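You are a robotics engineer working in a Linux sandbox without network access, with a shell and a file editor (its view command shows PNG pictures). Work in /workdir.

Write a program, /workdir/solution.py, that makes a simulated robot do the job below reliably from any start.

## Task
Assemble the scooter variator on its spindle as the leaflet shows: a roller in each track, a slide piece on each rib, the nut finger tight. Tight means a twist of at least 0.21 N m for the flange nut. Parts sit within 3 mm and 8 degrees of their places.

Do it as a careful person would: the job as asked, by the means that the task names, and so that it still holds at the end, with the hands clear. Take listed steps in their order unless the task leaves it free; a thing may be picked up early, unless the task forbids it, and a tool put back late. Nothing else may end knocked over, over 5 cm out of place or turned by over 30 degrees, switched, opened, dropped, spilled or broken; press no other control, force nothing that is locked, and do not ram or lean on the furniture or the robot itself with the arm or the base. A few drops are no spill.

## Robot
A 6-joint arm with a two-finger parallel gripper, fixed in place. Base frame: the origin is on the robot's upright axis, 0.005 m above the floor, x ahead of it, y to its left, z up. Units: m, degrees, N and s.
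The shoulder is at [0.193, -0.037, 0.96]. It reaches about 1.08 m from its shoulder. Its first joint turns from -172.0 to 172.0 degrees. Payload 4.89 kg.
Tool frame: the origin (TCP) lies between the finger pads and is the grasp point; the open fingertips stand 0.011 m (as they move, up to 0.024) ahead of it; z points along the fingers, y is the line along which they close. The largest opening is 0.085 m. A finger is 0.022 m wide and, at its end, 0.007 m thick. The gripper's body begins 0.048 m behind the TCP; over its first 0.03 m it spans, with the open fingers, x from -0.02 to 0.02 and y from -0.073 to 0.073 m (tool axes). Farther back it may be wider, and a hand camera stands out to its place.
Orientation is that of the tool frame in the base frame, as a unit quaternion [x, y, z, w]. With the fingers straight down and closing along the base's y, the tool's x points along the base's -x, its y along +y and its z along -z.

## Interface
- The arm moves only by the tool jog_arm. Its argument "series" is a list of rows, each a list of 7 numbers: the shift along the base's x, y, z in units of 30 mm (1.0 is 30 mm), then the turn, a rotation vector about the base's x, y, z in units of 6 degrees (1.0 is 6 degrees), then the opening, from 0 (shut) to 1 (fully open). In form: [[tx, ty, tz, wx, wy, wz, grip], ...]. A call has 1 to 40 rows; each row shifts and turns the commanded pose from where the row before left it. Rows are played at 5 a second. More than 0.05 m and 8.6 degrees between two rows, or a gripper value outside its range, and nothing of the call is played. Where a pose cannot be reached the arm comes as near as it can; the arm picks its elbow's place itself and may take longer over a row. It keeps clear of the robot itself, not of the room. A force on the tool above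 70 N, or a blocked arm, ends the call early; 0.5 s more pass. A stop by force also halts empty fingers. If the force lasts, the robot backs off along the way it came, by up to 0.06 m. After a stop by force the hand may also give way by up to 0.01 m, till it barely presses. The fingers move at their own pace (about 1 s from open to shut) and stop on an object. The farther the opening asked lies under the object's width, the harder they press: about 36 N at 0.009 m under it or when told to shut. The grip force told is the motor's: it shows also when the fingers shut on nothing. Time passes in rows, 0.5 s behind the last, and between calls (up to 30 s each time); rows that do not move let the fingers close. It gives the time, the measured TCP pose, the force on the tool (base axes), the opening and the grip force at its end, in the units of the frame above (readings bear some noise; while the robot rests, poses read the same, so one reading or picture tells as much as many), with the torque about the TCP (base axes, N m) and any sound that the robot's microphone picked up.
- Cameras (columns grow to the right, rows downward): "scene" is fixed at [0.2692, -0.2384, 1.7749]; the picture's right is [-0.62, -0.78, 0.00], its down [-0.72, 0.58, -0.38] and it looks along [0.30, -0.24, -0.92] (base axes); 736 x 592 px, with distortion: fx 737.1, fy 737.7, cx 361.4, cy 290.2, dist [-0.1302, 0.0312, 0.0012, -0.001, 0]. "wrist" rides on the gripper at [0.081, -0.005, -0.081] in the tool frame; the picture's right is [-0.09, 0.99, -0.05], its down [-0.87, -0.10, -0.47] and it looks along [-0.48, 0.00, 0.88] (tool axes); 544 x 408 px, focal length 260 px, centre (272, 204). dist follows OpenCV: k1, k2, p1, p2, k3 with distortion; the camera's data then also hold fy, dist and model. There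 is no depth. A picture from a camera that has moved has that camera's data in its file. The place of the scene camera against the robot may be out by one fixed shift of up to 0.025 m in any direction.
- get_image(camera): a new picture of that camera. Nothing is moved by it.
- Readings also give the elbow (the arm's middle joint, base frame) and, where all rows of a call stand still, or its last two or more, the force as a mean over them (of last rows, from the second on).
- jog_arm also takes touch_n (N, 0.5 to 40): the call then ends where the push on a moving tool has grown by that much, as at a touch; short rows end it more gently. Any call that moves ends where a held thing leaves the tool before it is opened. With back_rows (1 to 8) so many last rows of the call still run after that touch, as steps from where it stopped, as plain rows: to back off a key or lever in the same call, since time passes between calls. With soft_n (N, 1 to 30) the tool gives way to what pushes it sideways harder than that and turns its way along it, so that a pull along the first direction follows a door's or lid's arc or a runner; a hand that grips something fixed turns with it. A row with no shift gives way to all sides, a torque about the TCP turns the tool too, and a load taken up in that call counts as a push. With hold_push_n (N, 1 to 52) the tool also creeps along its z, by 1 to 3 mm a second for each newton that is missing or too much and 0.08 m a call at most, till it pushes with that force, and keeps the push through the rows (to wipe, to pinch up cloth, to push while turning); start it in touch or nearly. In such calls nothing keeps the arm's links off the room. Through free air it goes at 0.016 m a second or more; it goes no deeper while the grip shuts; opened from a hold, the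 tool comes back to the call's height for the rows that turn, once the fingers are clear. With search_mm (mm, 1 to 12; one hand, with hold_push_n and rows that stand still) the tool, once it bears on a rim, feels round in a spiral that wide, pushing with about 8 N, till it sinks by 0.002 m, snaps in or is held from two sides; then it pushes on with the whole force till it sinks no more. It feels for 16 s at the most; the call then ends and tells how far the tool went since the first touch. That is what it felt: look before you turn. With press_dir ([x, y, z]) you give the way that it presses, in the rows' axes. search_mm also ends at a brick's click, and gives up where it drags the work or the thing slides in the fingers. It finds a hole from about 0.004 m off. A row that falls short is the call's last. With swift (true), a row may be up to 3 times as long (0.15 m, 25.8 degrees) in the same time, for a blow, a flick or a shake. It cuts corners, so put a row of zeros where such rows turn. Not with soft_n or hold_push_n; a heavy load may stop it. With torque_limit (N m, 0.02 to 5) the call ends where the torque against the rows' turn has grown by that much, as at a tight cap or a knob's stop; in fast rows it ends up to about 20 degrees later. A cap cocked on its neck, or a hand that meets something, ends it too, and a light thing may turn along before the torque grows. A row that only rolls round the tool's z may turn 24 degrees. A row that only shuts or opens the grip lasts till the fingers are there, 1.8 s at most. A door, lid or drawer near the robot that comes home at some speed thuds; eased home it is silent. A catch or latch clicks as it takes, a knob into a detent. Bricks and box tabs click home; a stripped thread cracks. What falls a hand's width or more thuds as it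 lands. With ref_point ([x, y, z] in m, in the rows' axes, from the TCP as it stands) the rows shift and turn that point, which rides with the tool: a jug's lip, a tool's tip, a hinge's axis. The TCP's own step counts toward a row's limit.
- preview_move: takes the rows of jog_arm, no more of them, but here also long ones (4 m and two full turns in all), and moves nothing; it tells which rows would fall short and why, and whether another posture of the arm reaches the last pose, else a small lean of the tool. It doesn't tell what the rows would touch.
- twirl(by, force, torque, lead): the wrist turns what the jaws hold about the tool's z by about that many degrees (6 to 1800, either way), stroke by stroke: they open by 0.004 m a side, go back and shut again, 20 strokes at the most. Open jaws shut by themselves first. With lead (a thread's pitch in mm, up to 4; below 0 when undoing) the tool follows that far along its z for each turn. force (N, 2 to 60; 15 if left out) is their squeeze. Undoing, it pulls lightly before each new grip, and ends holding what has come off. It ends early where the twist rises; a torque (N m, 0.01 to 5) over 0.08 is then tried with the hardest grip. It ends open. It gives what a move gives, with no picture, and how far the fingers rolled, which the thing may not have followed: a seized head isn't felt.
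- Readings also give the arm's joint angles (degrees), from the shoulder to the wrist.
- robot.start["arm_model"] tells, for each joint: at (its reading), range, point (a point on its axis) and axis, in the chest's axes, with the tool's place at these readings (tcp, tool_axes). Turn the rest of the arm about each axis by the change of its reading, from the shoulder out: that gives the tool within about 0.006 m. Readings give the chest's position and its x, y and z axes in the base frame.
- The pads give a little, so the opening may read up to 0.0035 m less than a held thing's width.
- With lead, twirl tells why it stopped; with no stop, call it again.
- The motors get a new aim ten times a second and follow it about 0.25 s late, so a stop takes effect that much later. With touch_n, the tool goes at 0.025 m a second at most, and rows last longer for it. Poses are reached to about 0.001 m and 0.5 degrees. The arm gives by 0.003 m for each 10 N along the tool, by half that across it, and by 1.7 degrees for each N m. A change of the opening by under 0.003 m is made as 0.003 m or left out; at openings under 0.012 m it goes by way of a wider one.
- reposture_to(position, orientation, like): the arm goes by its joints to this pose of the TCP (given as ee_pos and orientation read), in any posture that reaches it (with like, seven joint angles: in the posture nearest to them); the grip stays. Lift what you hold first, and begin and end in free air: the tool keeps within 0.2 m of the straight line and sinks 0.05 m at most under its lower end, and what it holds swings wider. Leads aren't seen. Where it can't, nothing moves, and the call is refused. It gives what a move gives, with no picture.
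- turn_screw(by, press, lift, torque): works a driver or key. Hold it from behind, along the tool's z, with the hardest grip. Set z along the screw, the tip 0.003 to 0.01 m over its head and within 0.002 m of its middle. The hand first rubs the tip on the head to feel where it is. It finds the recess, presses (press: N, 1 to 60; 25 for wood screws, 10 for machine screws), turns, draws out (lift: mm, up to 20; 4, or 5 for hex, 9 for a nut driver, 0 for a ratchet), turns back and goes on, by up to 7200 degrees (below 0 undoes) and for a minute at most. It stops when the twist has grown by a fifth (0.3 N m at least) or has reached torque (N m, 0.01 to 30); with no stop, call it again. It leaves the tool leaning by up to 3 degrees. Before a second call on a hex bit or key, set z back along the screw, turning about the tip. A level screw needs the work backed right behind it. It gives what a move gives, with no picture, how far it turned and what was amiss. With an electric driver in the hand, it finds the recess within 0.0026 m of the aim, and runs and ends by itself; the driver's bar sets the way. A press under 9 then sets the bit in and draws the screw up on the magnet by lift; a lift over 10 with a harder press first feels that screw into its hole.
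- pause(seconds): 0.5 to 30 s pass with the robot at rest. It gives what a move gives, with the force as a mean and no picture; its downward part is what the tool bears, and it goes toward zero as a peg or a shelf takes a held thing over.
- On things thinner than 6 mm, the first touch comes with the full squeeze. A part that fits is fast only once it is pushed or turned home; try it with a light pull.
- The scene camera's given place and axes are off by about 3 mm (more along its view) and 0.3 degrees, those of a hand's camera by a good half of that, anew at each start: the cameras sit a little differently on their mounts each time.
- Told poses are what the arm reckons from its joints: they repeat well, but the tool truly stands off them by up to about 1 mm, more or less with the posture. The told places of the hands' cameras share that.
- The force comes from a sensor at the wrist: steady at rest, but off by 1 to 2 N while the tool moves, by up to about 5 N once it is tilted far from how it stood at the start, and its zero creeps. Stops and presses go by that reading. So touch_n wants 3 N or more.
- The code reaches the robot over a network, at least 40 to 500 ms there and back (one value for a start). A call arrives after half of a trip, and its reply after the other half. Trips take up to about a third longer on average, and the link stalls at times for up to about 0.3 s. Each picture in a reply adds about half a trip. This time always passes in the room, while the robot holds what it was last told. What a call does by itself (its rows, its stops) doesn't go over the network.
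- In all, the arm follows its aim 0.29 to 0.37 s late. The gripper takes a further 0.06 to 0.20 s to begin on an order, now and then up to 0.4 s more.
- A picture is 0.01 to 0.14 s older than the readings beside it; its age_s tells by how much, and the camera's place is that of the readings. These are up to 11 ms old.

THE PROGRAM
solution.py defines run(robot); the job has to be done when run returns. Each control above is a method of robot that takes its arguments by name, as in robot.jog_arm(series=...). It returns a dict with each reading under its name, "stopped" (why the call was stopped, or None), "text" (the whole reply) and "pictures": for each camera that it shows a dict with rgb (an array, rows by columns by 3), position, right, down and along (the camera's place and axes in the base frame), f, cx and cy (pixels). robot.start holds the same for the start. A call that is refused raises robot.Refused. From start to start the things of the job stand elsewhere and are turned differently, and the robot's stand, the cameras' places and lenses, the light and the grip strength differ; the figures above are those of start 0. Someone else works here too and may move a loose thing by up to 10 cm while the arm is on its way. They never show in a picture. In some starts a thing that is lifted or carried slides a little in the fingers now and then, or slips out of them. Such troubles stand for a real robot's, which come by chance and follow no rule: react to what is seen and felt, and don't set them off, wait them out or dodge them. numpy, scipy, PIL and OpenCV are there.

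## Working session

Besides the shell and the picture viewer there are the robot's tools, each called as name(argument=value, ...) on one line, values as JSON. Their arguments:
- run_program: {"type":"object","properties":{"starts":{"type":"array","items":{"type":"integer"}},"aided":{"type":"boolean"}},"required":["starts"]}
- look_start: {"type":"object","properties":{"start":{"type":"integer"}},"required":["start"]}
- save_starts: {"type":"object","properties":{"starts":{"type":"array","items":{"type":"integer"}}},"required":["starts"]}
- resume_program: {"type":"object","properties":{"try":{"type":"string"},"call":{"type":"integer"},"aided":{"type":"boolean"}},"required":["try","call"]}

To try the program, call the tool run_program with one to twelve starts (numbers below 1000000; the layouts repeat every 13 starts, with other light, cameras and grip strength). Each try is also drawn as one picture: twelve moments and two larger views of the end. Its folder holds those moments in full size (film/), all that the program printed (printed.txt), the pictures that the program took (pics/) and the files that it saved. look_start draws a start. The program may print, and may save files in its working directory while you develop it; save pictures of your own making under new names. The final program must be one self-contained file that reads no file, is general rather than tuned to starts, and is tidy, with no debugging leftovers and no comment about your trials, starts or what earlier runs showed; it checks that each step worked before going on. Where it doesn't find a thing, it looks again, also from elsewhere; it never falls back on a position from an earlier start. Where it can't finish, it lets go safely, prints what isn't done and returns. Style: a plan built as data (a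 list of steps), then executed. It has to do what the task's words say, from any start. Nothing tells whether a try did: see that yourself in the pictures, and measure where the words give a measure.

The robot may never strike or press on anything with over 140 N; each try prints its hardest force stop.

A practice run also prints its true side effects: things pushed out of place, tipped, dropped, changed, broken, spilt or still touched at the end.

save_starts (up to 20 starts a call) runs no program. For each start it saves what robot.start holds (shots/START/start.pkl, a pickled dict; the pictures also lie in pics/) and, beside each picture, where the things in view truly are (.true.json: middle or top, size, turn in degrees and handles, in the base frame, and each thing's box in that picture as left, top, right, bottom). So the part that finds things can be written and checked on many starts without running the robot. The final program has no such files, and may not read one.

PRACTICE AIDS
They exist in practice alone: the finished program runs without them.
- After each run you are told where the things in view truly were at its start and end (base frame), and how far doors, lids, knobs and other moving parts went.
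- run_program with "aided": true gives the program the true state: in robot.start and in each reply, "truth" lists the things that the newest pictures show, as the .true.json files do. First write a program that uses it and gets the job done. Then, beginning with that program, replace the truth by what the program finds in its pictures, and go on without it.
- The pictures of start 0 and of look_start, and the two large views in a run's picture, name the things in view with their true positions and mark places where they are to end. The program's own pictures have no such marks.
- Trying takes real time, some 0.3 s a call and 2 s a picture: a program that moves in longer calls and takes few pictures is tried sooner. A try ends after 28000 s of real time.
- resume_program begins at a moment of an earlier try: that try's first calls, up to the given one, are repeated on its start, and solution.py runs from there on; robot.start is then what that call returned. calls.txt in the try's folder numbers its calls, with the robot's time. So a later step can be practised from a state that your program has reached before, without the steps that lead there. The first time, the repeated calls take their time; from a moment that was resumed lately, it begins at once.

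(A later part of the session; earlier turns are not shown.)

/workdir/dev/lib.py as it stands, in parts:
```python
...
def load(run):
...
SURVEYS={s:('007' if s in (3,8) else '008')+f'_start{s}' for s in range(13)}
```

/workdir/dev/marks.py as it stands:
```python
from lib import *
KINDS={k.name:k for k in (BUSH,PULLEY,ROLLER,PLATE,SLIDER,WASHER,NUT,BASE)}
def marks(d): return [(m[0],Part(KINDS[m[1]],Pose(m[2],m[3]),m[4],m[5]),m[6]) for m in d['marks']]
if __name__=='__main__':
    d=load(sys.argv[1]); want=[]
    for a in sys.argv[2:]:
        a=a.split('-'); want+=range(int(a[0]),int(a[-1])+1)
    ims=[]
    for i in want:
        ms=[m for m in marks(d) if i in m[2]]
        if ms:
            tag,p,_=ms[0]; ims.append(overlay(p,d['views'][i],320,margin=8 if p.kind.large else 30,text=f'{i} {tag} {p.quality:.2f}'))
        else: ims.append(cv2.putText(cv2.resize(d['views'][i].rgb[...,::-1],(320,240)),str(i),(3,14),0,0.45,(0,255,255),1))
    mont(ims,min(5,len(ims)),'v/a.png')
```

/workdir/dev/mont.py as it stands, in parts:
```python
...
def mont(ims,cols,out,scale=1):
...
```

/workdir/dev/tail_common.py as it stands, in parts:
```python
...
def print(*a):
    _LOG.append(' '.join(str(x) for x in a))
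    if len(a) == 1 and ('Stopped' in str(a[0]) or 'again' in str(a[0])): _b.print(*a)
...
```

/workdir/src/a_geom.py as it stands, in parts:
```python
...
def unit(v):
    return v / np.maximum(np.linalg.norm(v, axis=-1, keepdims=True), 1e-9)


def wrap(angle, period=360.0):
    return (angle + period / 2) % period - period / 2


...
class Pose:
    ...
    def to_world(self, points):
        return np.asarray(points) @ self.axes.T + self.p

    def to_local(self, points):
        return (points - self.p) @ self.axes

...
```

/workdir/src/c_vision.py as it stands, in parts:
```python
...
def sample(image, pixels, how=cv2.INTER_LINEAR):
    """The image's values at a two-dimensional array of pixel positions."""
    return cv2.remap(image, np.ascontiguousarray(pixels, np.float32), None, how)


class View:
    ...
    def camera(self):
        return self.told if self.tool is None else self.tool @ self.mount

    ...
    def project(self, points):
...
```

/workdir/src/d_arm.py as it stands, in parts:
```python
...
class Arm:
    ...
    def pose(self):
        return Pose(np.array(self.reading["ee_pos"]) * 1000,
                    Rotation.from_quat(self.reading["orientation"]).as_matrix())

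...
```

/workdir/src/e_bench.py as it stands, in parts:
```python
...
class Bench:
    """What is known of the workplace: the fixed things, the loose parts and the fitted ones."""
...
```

```bash
cd /workdir && sed -n '/^inspect ramp/,$p' runs/012_start1/log.txt | grep -v "^     " | cut -c1-140; echo; sed -n '/^inspect slide/,$p' runs/012_start3/log.txt | grep -v "^     " | cut -c1-140
```

```text
inspect ramp plate [77, 78, 79] q 0.90 moved [ 0.07  0.13 -0.04] foot -0.3 lean 0.1 tilt 0
pick ramp plate final True lean [-0. -0.  0.] roll 14 open 31.6 tips 5.1
  left 0.1 width 23.0 view 80 q 0.87 before [ 0.05 -0.31 22.29] after [ 0.09  0.19 22.29] dyaw -0.0
  in hand 81 [-0.04 -0.02  0.18] [ 0.   -0.25 -0.13] q 0.76 0.77 px 0.1 open 23.0 
  over [-0.06 -0.32 27.7 ] roll 1 lean [-0.08  0.08  0.  ]
  bears, left 1.10 [ 0.56 -0.23  1.1 ] stopped in row 13: the force o
  confirm OK [82, 83] q 0.84 [0.46 0.04 0.76] lean 0.7 r 0.7 z 71.1 t 450.2
inspect slide piece [84, 85] q 0.90 moved [ 0.15 -0.12  0.06] foot 0.0 lean 0.9 tilt 1
  slot [ 0.   -0.02 -0.03 -0.02] [84, 85]
  slot [-0.01 -0.03 -0.02 -0.02] [84, 85, 86]
  slot [-0.01 -0.04 -0.01 -0.01] [84, 85, 86, 87]
pick slide piece final True lean [0. 0. 0.] roll 37 open 17.3 tips 9.5
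slide piece 1 onto a rib: the fingers closed on nothing; trying again
stock [] 5 of 5
inspect slide piece [94, 95] q 0.87 moved [-0.29 -0.04 -0.07] foot 9.8 lean 1.2 tilt 1
  slot [ 0.   -0.    0.04  0.49] [94, 95]
pick slide piece final True lean [-0.  0.  0.] roll 39 open 17.3 tips 19.3
  left 0.5 width 9.4 view 96 q 0.41 before [-0.13  0.15 26.05] after [-0.15 -0.   26.05] dyaw 0.3
  in hand 97 [-0.14  0.   -0.04] [-0.    2.25 -0.12] q 0.46 0.53 px 0.4 open 9.4 
  notch off 0.38 -0.17
  bears, left 0.53 [0.17 0.02 0.53] stopped in row 7: the force on
  confirm OK [98, 99] q 0.84 [-0.53  0.12 -0.06] lean 2.7 r 37.0 z 74.8 t 536.0
inspect slide piece [100, 101] q 0.90 moved [ 0.55  0.27 -0.47] foot -0.4 lean 1.4 tilt 1
  slot [ 0.47  0.11 -0.01  0.  ] [100, 101]
pick slide piece final True lean [-0. -0.  0.] roll -6 open 17.3 tips 9.1
  left 0.3 width 9.4 view 102 q 0.50 before [ 0.08  0.39 25.87] after [-0.29 -0.   25.87] dyaw -0.1
  in hand 103 [-0.25  0.   -0.41] [-0.   -1.61 -0.08] q 0.46 0.59 px 0.8 open 9.4 
  notch off 0.41 0.61
  bears, left 8.80 [0.17 0.19 8.8 ] stopped in row 4: the force on
  in hand 104 [-0.27 -0.    0.72] [0.   2.09 0.  ] q 0.46 0.53 px 0.5 open 9.4 
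  bears, left 9.10 [0.52 0.59 9.1 ] stopped in row 3: the force on
  in hand 105 [-0.27 -0.    0.73] [-0.01  2.08  0.02] q 0.46 0.54 px 0.5 open 9.4 
  bears, left 8.90 [0.9  0.45 8.9 ] stopped in row 3: the force on
  in hand 106 [0.04 0.   0.33] [-0.    2.15 -0.06] q 0.48 0.60 px 0.5 open 9.4 
  bears, left 5.10 [-1.   0.5  5.1] stopped in row 5: the force on
  in hand 107 [0.03 0.   0.35] [ 0.    2.18 -0.07] q 0.50 0.62 px 0.5 open 9.4 
  bears, left 0.30 [0.21 0.91 0.3 ] stopped in row 5: the force on
  confirm OK [108, 109] q 0.58 [ 1.04 -0.69  0.65] lean 5.9 r 38.2 z 75.7 t 592.7
inspect slide piece [110, 111] q 0.94 moved [ 0.16 -0.06 -0.14] foot -0.1 lean 0.6 tilt 1
  slot [ 0.   -0.    0.03  0.03] [110, 111]
  slot [0.52 0.1  0.03 0.03] [110, 111, 112]
pick slide piece final True lean [-0. -0.  0.] roll 41 open 17.3 tips 9.1
  left 0.3 width 9.4 view 113 q 0.38 before [-0.94 -0.22 25.88] after [-1.14 -0.   25.88] dyaw 0.2
  in hand 114 [-0.3  -0.    0.83] [ 0.   -0.71  0.05] q 0.43 0.56 px 0.5 open 9.4 
  notch off 0.62 0.29
  bears, left 0.60 [ 0.44 -0.09  0.6 ] stopped in row 7: the force on
  confirm OK [115, 116] q 0.76 [-0.49  0.2   0.87] lean 3.5 r 36.2 z 75.9 t 633.8
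inspect thrust washer [117, 118] q 0.75 moved [ 0.18  0.04 -0.53] foot 10.2 lean 10.9 tilt 11
pick thrust washer final True lean [ -1. -11.   0.] roll 8 open 32.3 tips 11.2
  left 0.1 width 23.0 view 119 q 0.61 before [ 0.02  0.4  23.12] after [-0.23  0.06 23.17] dyaw -0.0
  in hand 120 [-0.54  0.01  0.84] [ 0.   -2.05  0.03] q 0.80 0.83 px 0.3 open 23.0 
  over [ 0.23  0.18 14.38] roll 4 lean [-0.18  0.07  0.  ]
  bears, left 1.08 [0.46 0.06 1.08] stopped in row 8: the force on
  confirm OK [121, 122] q 0.76 [0.2  0.07 0.74] lean 5.7 r 0.4 z 86.5 t 666.2
inspect flange nut [123, 124] q 0.83 moved [0.11 0.09 0.05] foot -0.7 lean 1.2 tilt 1
pick flange nut final True lean [-0. -0.  0.] roll -24 open 25.7 tips 4.0
  left -0.3 width 17.6 view 125 q 0.73 before [-0.1  -0.53 21.63] after [ 0.04  0.11 21.63] dyaw 0.2
  in hand 126 [ 0.17  0.04 -0.41] [-0.   -0.07 -0.05] q 0.71 0.73 px 0.2 open 17.6 
  over [-0.01 -0.2  10.62] roll -4 lean [0.07 0.03 0.  ]
  bears, left 6.12 [-0.08  0.28  6.12] stopped in row 4: the force on
  twirl [0.39 0.6  4.32] None 1050.0 [0.06, -0.05, -0.01] None
  twirl [0.19 0.6  2.62] None 900.0 [0.1, -0.01, -0.01] None
  twirl [0.19 0.3  2.82] the twist at the wrist rose to the torque asked for 79.0 [0.1, -0.03, -0.01] None
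  confirm OK [127, 128] q 0.73 [ 0.12  0.72 -0.49] lean 1.0 r 0.8 z 87.3 t 856.6
real 613 s, cpu 54 s

inspect slide piece [75, 76] q 0.85 moved [-0.14  0.38  0.37] foot 0.2 lean 0.2 tilt 0
  slot [ 0.53  0.08 -0.01  0.  ] [75, 76]
pick slide piece final True lean [-0. -0.  0.] roll -77 open 17.9 tips 10.2
  left 0.3 width 9.9 view 77 q 0.52 before [-0.05  0.05 25.92] after [-0.09  0.   25.92] dyaw 0.6
  in hand 78 [ 0.15 -0.   -0.45] [-0.   -1.9  -0.08] q 0.52 0.62 px 0.5 open 9.9 
  notch off -0.51 -0.96
  bears, left 5.38 [-0.35 -0.23  5.38] stopped in row 6: the force on
  in hand 79 [ 0.11 -0.   -0.3 ] [ 0.   -1.67  0.  ] q 0.53 0.63 px 0.4 open 9.6 
  bears, left 0.68 [-0.13 -1.01  0.68] stopped in row 5: the force on
  confirm OK [80, 81] q 0.79 [0.66 1.19 0.62] lean 1.1 r 35.9 z 75.5 t 531.5
inspect slide piece [82, 83] q 0.94 moved [-0.03 -0.1   0.22] foot 0.3 lean 1.0 tilt 1
  slot [ 0.   -0.01 -0.02 -0.01] [82, 83]
  slot [ 0.66  0.06 -0.02 -0.01] [82, 83, 84]
pick slide piece final True lean [ 0. -0.  0.] roll 31 open 17.9 tips 9.9
  left -0.7 width 9.6 view 85 q 0.57 before [ 0.86 -0.73 25.45] after [ 0.7   0.   25.45] dyaw 0.2
  in hand 86 [-0.03 -0.    0.23] [0.   0.01 0.11] q 0.74 0.77 px 0.2 open 9.6 
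  notch off 0.68 -0.21
  bears, left 9.66 [ 0.34 -0.19  9.66] stopped in row 4: the force on
  in hand 87 [-0.35 -0.01  0.67] [-0.   -0.09  0.17] q 0.75 0.78 px 0.2 open 9.6 
  bears, left 9.56 [ 0.41 -0.27  9.56] stopped in row 3: the force on
  in hand 88 [-0.09 -0.    0.26] [-0.   -0.23  0.17] q 0.76 0.79 px 0.2 open 9.6 
  bears, left 9.86 [0.94 0.18 9.86] stopped in row 3: the force on
  in hand 89 [-0.36 -0.02  0.65] [ 0.   -0.1   0.14] q 0.76 0.79 px 0.2 open 9.6 
  bears, left 9.46 [0.02 0.19 9.46] stopped in row 3: the force on
  in hand 90 [-0.35  0.    0.66] [0.   0.   0.17] q 0.75 0.78 px 0.2 open 9.6 
  bears, left 9.56 [0.52 0.22 9.56] stopped in row 3: the force on
  in hand 91 [-0.35 -0.    0.64] [ 0.   -0.1   0.15] q 0.76 0.78 px 0.2 open 9.6 
  bears, left 9.76 [ 0.44 -0.77  9.76] stopped in row 3: the force on
  in hand 92 [-0.38 -0.    0.7 ] [ 0.   -0.07  0.22] q 0.75 0.78 px 0.2 open 9.6 
  bears, left 9.46 [ 1.78 -0.03  9.46] stopped in row 3: the force on
  in hand 93 [-0.33 -0.02  0.63] [ 0.   -0.08  0.08] q 0.75 0.78 px 0.2 open 9.6 
  bears, left 0.86 [-0.77  0.04  0.86] stopped in row 6: the force on
  confirm OK [94, 95] q 0.76 [-0.2  -1.11  0.85] lean 2.5 r 35.9 z 75.8 t 634.4
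inspect slide piece [96, 97, 98] q 0.90 moved [ 0.06  0.42 -0.26] foot -0.0 lean 1.2 tilt 1
  slot [-0.04 -0.06 -0.01  0.  ] [96, 97, 98]
  slot [-0.04 -0.07  0.04  0.54] [96, 97, 98, 99]
pick slide piece final True lean [-0. -0.  0.] roll -35 open 17.9 tips 9.8
  left 0.1 width 9.9 view 100 q 0.57 before [ 0.16 -0.11 25.64] after [ 0.15  0.   25.64] dyaw 0.7
  in hand 101 [ 0.15 -0.    0.13] [ 0.   -0.25 -0.15] q 0.49 0.61 px 0.4 open 9.9 
  notch off 0.21 -0.16
  bears, left 9.46 [ 0.22 -0.38  9.46] stopped in row 4: the force on
  in hand 102 [-0.35 -0.01  0.57] [ 0.   -1.21  0.01] q 0.70 0.80 px 0.4 open 9.6 
  bears, left 0.76 [0.21 0.16 0.76] stopped in row 6: the force on
  confirm OK [103, 104] q 0.70 [ 0.28 -0.3   0.3 ] lean 1.3 r 37.0 z 75.2 t 707.4
inspect thrust washer [105, 106] q 0.75 moved [-0.59  0.36  1.03] foot 10.3 lean 9.7 tilt 10
pick thrust washer final True lean [10. -0.  0.] roll -68 open 33.8 tips 11.5
  left -0.6 width 27.3 view 107 q 0.64 before [ 0.24 -4.11 22.14] after [ 0.6  -1.02 22.2 ] dyaw -0.2
LOST stopped in row 4: the held thing left the tool; the commanded pose is now the measured one 727.0 [248.62 -28.07  63.83]
thrust washer onto the spindle: the part slipped out of the fingers; trying again
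stock [] 2 of 2
inspect thrust washer [114, 115] q 0.74 moved [0.12 0.36 0.25] foot 9.8 lean 11.6 tilt 12
pick thrust washer final True lean [11. -2.  0.] roll -77 open 33.8 tips 11.1
thrust washer onto the spindle: the fingers closed on nothing; trying again
stock [] 2 of 2
inspect thrust washer [122, 123] q 0.76 moved [-0.2   0.12  0.1 ] foot 9.7 lean 3.5 tilt 4
pick thrust washer final True lean [0. 0. 0.] roll 1 open 33.8 tips 11.2
thrust washer onto the spindle: the fingers met something on the way down; trying again
stock [] 2 of 2
inspect thrust washer [130, 131] q 0.78 moved [-0.04  0.29  0.03] foot 9.6 lean 3.4 tilt 3
pick thrust washer final True lean [0. 0. 0.] roll -29 open 33.8 tips 11.3
thrust washer onto the spindle: the fingers met something on the way down; trying again
stock [] 2 of 2
Stopped: it did not go in
Not done: thrust washer onto the spindle; flange nut on and finger tight
real 559 s, cpu 53 s
```

```bash
cd /workdir && sed -i 's/margin=8 if p.kind.large else 30/margin=8 if p.kind.large else int(os.environ.get("M",30))/' dev/marks.py && M=70 python dev/marks.py 012_start3 105-107 114-115 122-123 130-131 && cp v/a.png v/b.png && M=70 python dev/marks.py 012_start1 117-122 && python -c "
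import cv2,numpy as np
a=cv2.imread('v/a.png');b=cv2.imread('v/b.png');cv2.imwrite('v/a.png',np.vstack([b,a[:320]]))"
```

```text
(no output)
```

View /workdir/v/a.png

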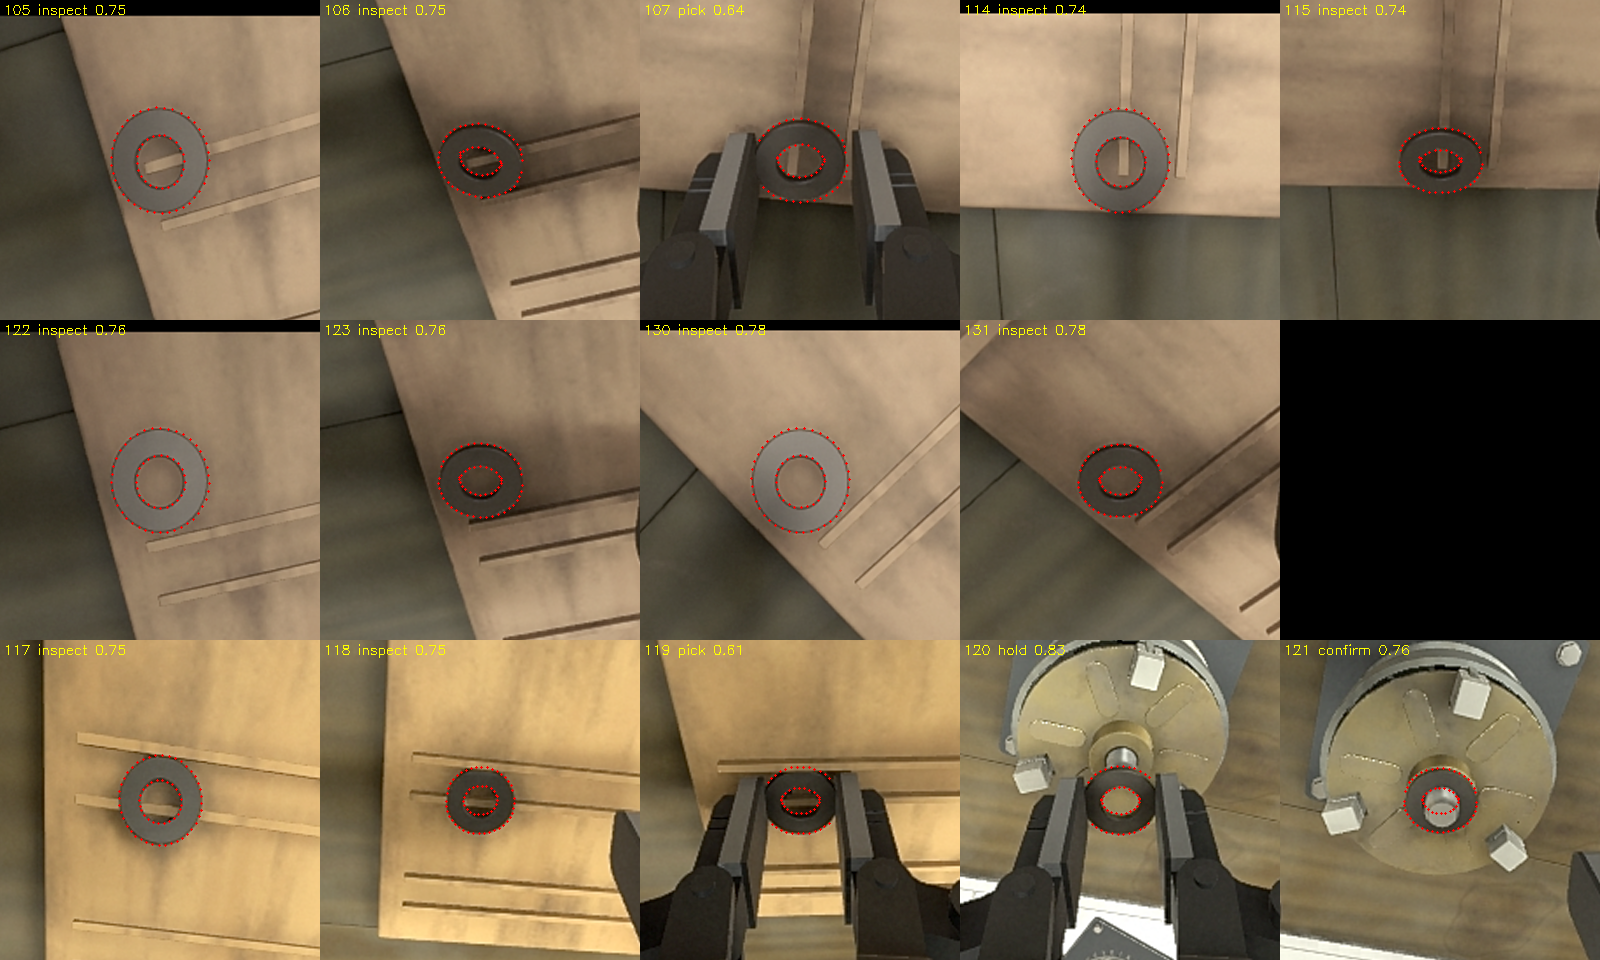

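```bash
cd /workdir/dev && cat > t_board.py <<'E'
from lib import *
ims=[]
for s in (3,1,0,7):
    d=load(SURVEYS[s]); b=Bench(d['base'],d['views']); bd=b.fixed[1]
    print(s,b.scale,bd.scale,bd.quality,b.frame.to_local(bd.pose.p),wrap(bd.pose.yaw-b.frame.yaw))
    x,y=np.meshgrid(np.arange(-85,85,0.4),np.arange(105,-105,-0.4))
    P=bd.pose.to_world(np.dstack([x,y,x*0+12.5])*bd.scale)
    best=np.zeros(x.shape); out=np.zeros(x.shape+(3,),np.uint8)
    for v in d['views']:
        px=v.project(P); w=unit(v.camera.p-P)[...,2]*sample(v.free,px,cv2.INTER_NEAREST)
        m=w>best; out[m]=sample(v.rgb,px,cv2.INTER_CUBIC)[m]; best=np.maximum(best,w)
    out=np.ascontiguousarray(out[...,::-1])
    for t in range(-100,101,20): cv2.putText(out,str(t),(0,int((105-t)/.4)+3),0,0.3,(0,255,255),1)
    ims.append(out)
mont(ims,4,'/workdir/v/a.png')
E
python t_board.py; cat shape.py; cat s_pulley.py | head -40
```

```text
3 1.0334402300460235 0.9979682843584207 0.932153354743174 [179.9  -34.94  -0.27] -0.007411415090047058
1 0.9727263958035705 0.997188387636884 0.931613611482551 [179.63 -34.95  -0.38] 0.007301907384942297
0 1.0066426932727601 0.9987867397130099 0.9584233683479411 [179.91 -34.98  -0.36] -0.03705692427050167
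7 1.0275494312541897 1.0026275715638855 0.9454299916833067 [179.99 -34.71  -0.2 ] 0.04720427405140981
from marks import *
from scipy.spatial import cKDTree
def refine(kind,model,par,groups,spans=(3,3,2,2,1.5,1.5,1,1),zslack=0.3,fixed=()):
    """groups: [part, views, screens]"""
    par=dict(par); keys=[k for k in par if k not in fixed]; mk=lambda p:np.vstack(model(type('P',(),p)))
    z0=[g[0].pose.p[2] for g in groups]
    for span in spans:
        E=kind.edges=mk(par); J=np.stack([(mk({**par,k:par[k]+1e-5})[:,:3]-E[:,:3])/1e-5 for k in keys],2); tree=cKDTree(E[:,:3])
        n=len(keys); N=n+4*len(groups); A=np.eye(N)*0.3; b=np.zeros(N)
        for gi,(part,views,screens) in enumerate(groups):
            idx=np.r_[:n,n+4*gi:n+4*gi+4]
            for v in views:
                pts,sl,off,sure,w=match_edges(part,v,span,screens)
                if not len(pts): continue
                j=tree.query(part.pose.to_local(pts)/part.scale)[1]
                rows=np.c_[np.einsum('ni,nik->nk',sl@part.pose.axes*part.scale,J[j]),sl,np.cross(pts-part.pose.p,sl)[:,2]]
                T=rows.T*(w*sure/(1+(off/(.45*span))**2)); A[np.ix_(idx,idx)]+=T@rows; b[idx]+=T@off
            k=n+4*gi+2; A[k,k]+=zslack**-2; b[k]+=(z0[gi]-part.pose.p[2])*zslack**-2
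        x=np.linalg.solve(A,b)
        for k,dx in zip(keys,x): par[k]+=dx
        for gi,g in enumerate(groups):
            c=x[n+4*gi:n+4*gi+4]; g[0].pose=Pose(g[0].pose.p+c[:3],turn(UP*np.degrees(c[3]))@g[0].pose.axes)
    kind.edges=mk(par)
    print({k:round(float(v),2) for k,v in par.items()}); print('q',np.array([rate(*g) for g in groups]),'dz',np.array([g[0].pose.p[2] for g in groups])-z0)
    return par
def stock(s):
    f=f'/workdir/v/stock{s}.pkl'; d=load(SURVEYS[s])
    if not os.path.exists(f):
        b=Bench(d['base'],d['views']); b.take_stock(d['views'],Counter(s.kind for s in PLAN)); pickle.dump([(p.kind.name,p.pose.p,p.pose.axes,p.scale) for p in b.loose],open(f,'wb'))
    return d,[Part(KINDS[n],Pose(p,a),sc) for n,p,a,sc in pickle.load(open(f,'rb'))]
def groups_of(kind,runs,surveys=(),tags=('inspect',)):
    G=[]
    for r in runs:
        d=load(r); G+=[[p.levelled(),[d['views'][i] for i in ix],[]] for tag,p,ix in marks(d) if p.kind is kind and tag in tags and p.quality>.5]
    for s in surveys:
        d,parts=stock(s)
        for p in parts:
            if p.kind is kind:
                p=p.levelled(); p=p.resting(np.r_[p.centre()[:2],d['base'].pose.p[2]])
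                G.append([p,[v for v in d['views'] if np.linalg.norm(v.camera.p-p.centre())<340],d['base'].solids()])
    return G
from shape import *
def model(p):
    return [circle(p.R,p.zr,count=60,light=1),circle(p.Ri,p.zr,count=48,light=-1),circle(p.Rb,p.zb,light=-1),
     around(6,[strip([26,y,p.w1],[41,y,p.w2],p.h,2.4) for y in (-p.y,p.y)]+[strip([15,y,p.w0],[23,y,p.w0],p.h,2.4) for y in (-p.y,p.y)],start=30),
     around(3,[strip([35.5,0,p.zt],[43.3,0,p.zt],p.tt,1.2)]+[line([x,y,low],[x,y,36.1],EX*out,EY*np.sign(y),OUTLINE,step=2.5) for x,low,out in ((p.ri,18,-1),(p.ro,29,1)) for y in (-p.t,p.t)])]
par=dict(R=45.9,zr=28.3,Ri=43.0,Rb=9.8,zb=31,w0=14.5,w1=14.7,w2=23,y=7.7,h=.8,ri=34.5,ro=44,zt=37.2,t=1.3,tt=1.3)
G=groups_of(PULLEY,['009_start1'],[0,1,2,3,4,5,6,10,12],('inspect',))
d=load('009_start1'); G+=[[p.levelled(),[d['views'][i] for i in ix],[]] for tag,p,ix in marks(d) if p.kind is PULLEY and tag in ('confirm','pick')]
par=refine(PULLEY,model,par,G)
par=refine(PULLEY,model,par,[G[0],G[-1],G[-2]],spans=(1.5,1.5,1,1))
def model(p):
    return [circle(p.Rh,p.zh),circle(p.Rb,p.zb,count=16),around(3,[circle(p.R,p.z,count=20,arc=(9,111)),line([p.ni,-5.1,p.zn],[p.ni,5.1,p.zn]),*(line([30.5,y,p.zn],[41.3,y,p.zn]) for y in (-p.nh,p.nh))])]
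par=dict(Rh=12,zh=13.2,Rb=6.25,zb=13.2,R=41.9,z=3.2,ni=30,nh=5.25,zn=3.2)
G=groups_of(PLATE,['009_start1'],[0,1,3,4,5,6,11,12],('inspect','pick','confirm'))
par=refine(PLATE,model,par,G); par=refine(PLATE,model,par,G[:3])
ims=[overlay(g[0],v,460,margin=0) for g in G[:3] for v in g[1]]
def model(p): return [box(np.array([p.x,p.y,p.z]))]
G=groups_of(SLIDER,['009_start1'],[]); refine(SLIDER,model,dict(x=5.75,y=4.85,z=8.1),G,spans=(1,1,1))
d=load('009_start1')
ims+=[cv2.resize(d['views'][i].rgb[170:330,190:350,::-1],(460,460),interpolation=cv2.INTER_CUBIC) for i in (70,76)]
mont(ims,4,'v/a.png')
```

View /workdir/v/a.png

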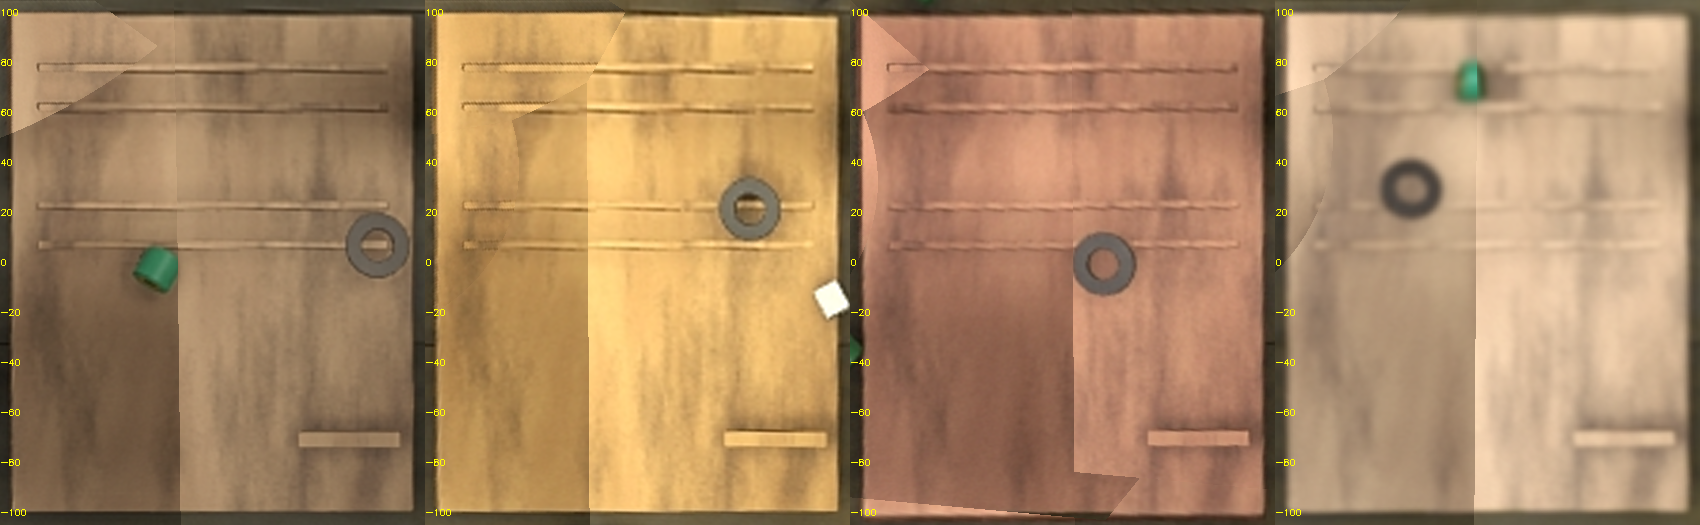

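```bash
cd /workdir && M=16 python dev/marks.py 012_start3 44-45 65-66 85-87 93-95 && cp v/a.png v/b.png && M=10 python dev/marks.py 012_start1 108-109 120-122 && python -c "
import cv2,numpy as np
a=cv2.imread('v/a.png');b=cv2.imread('v/b.png');cv2.imwrite('v/a.png',np.vstack([b,a[:320]]))"
```

```text
(no output)
```

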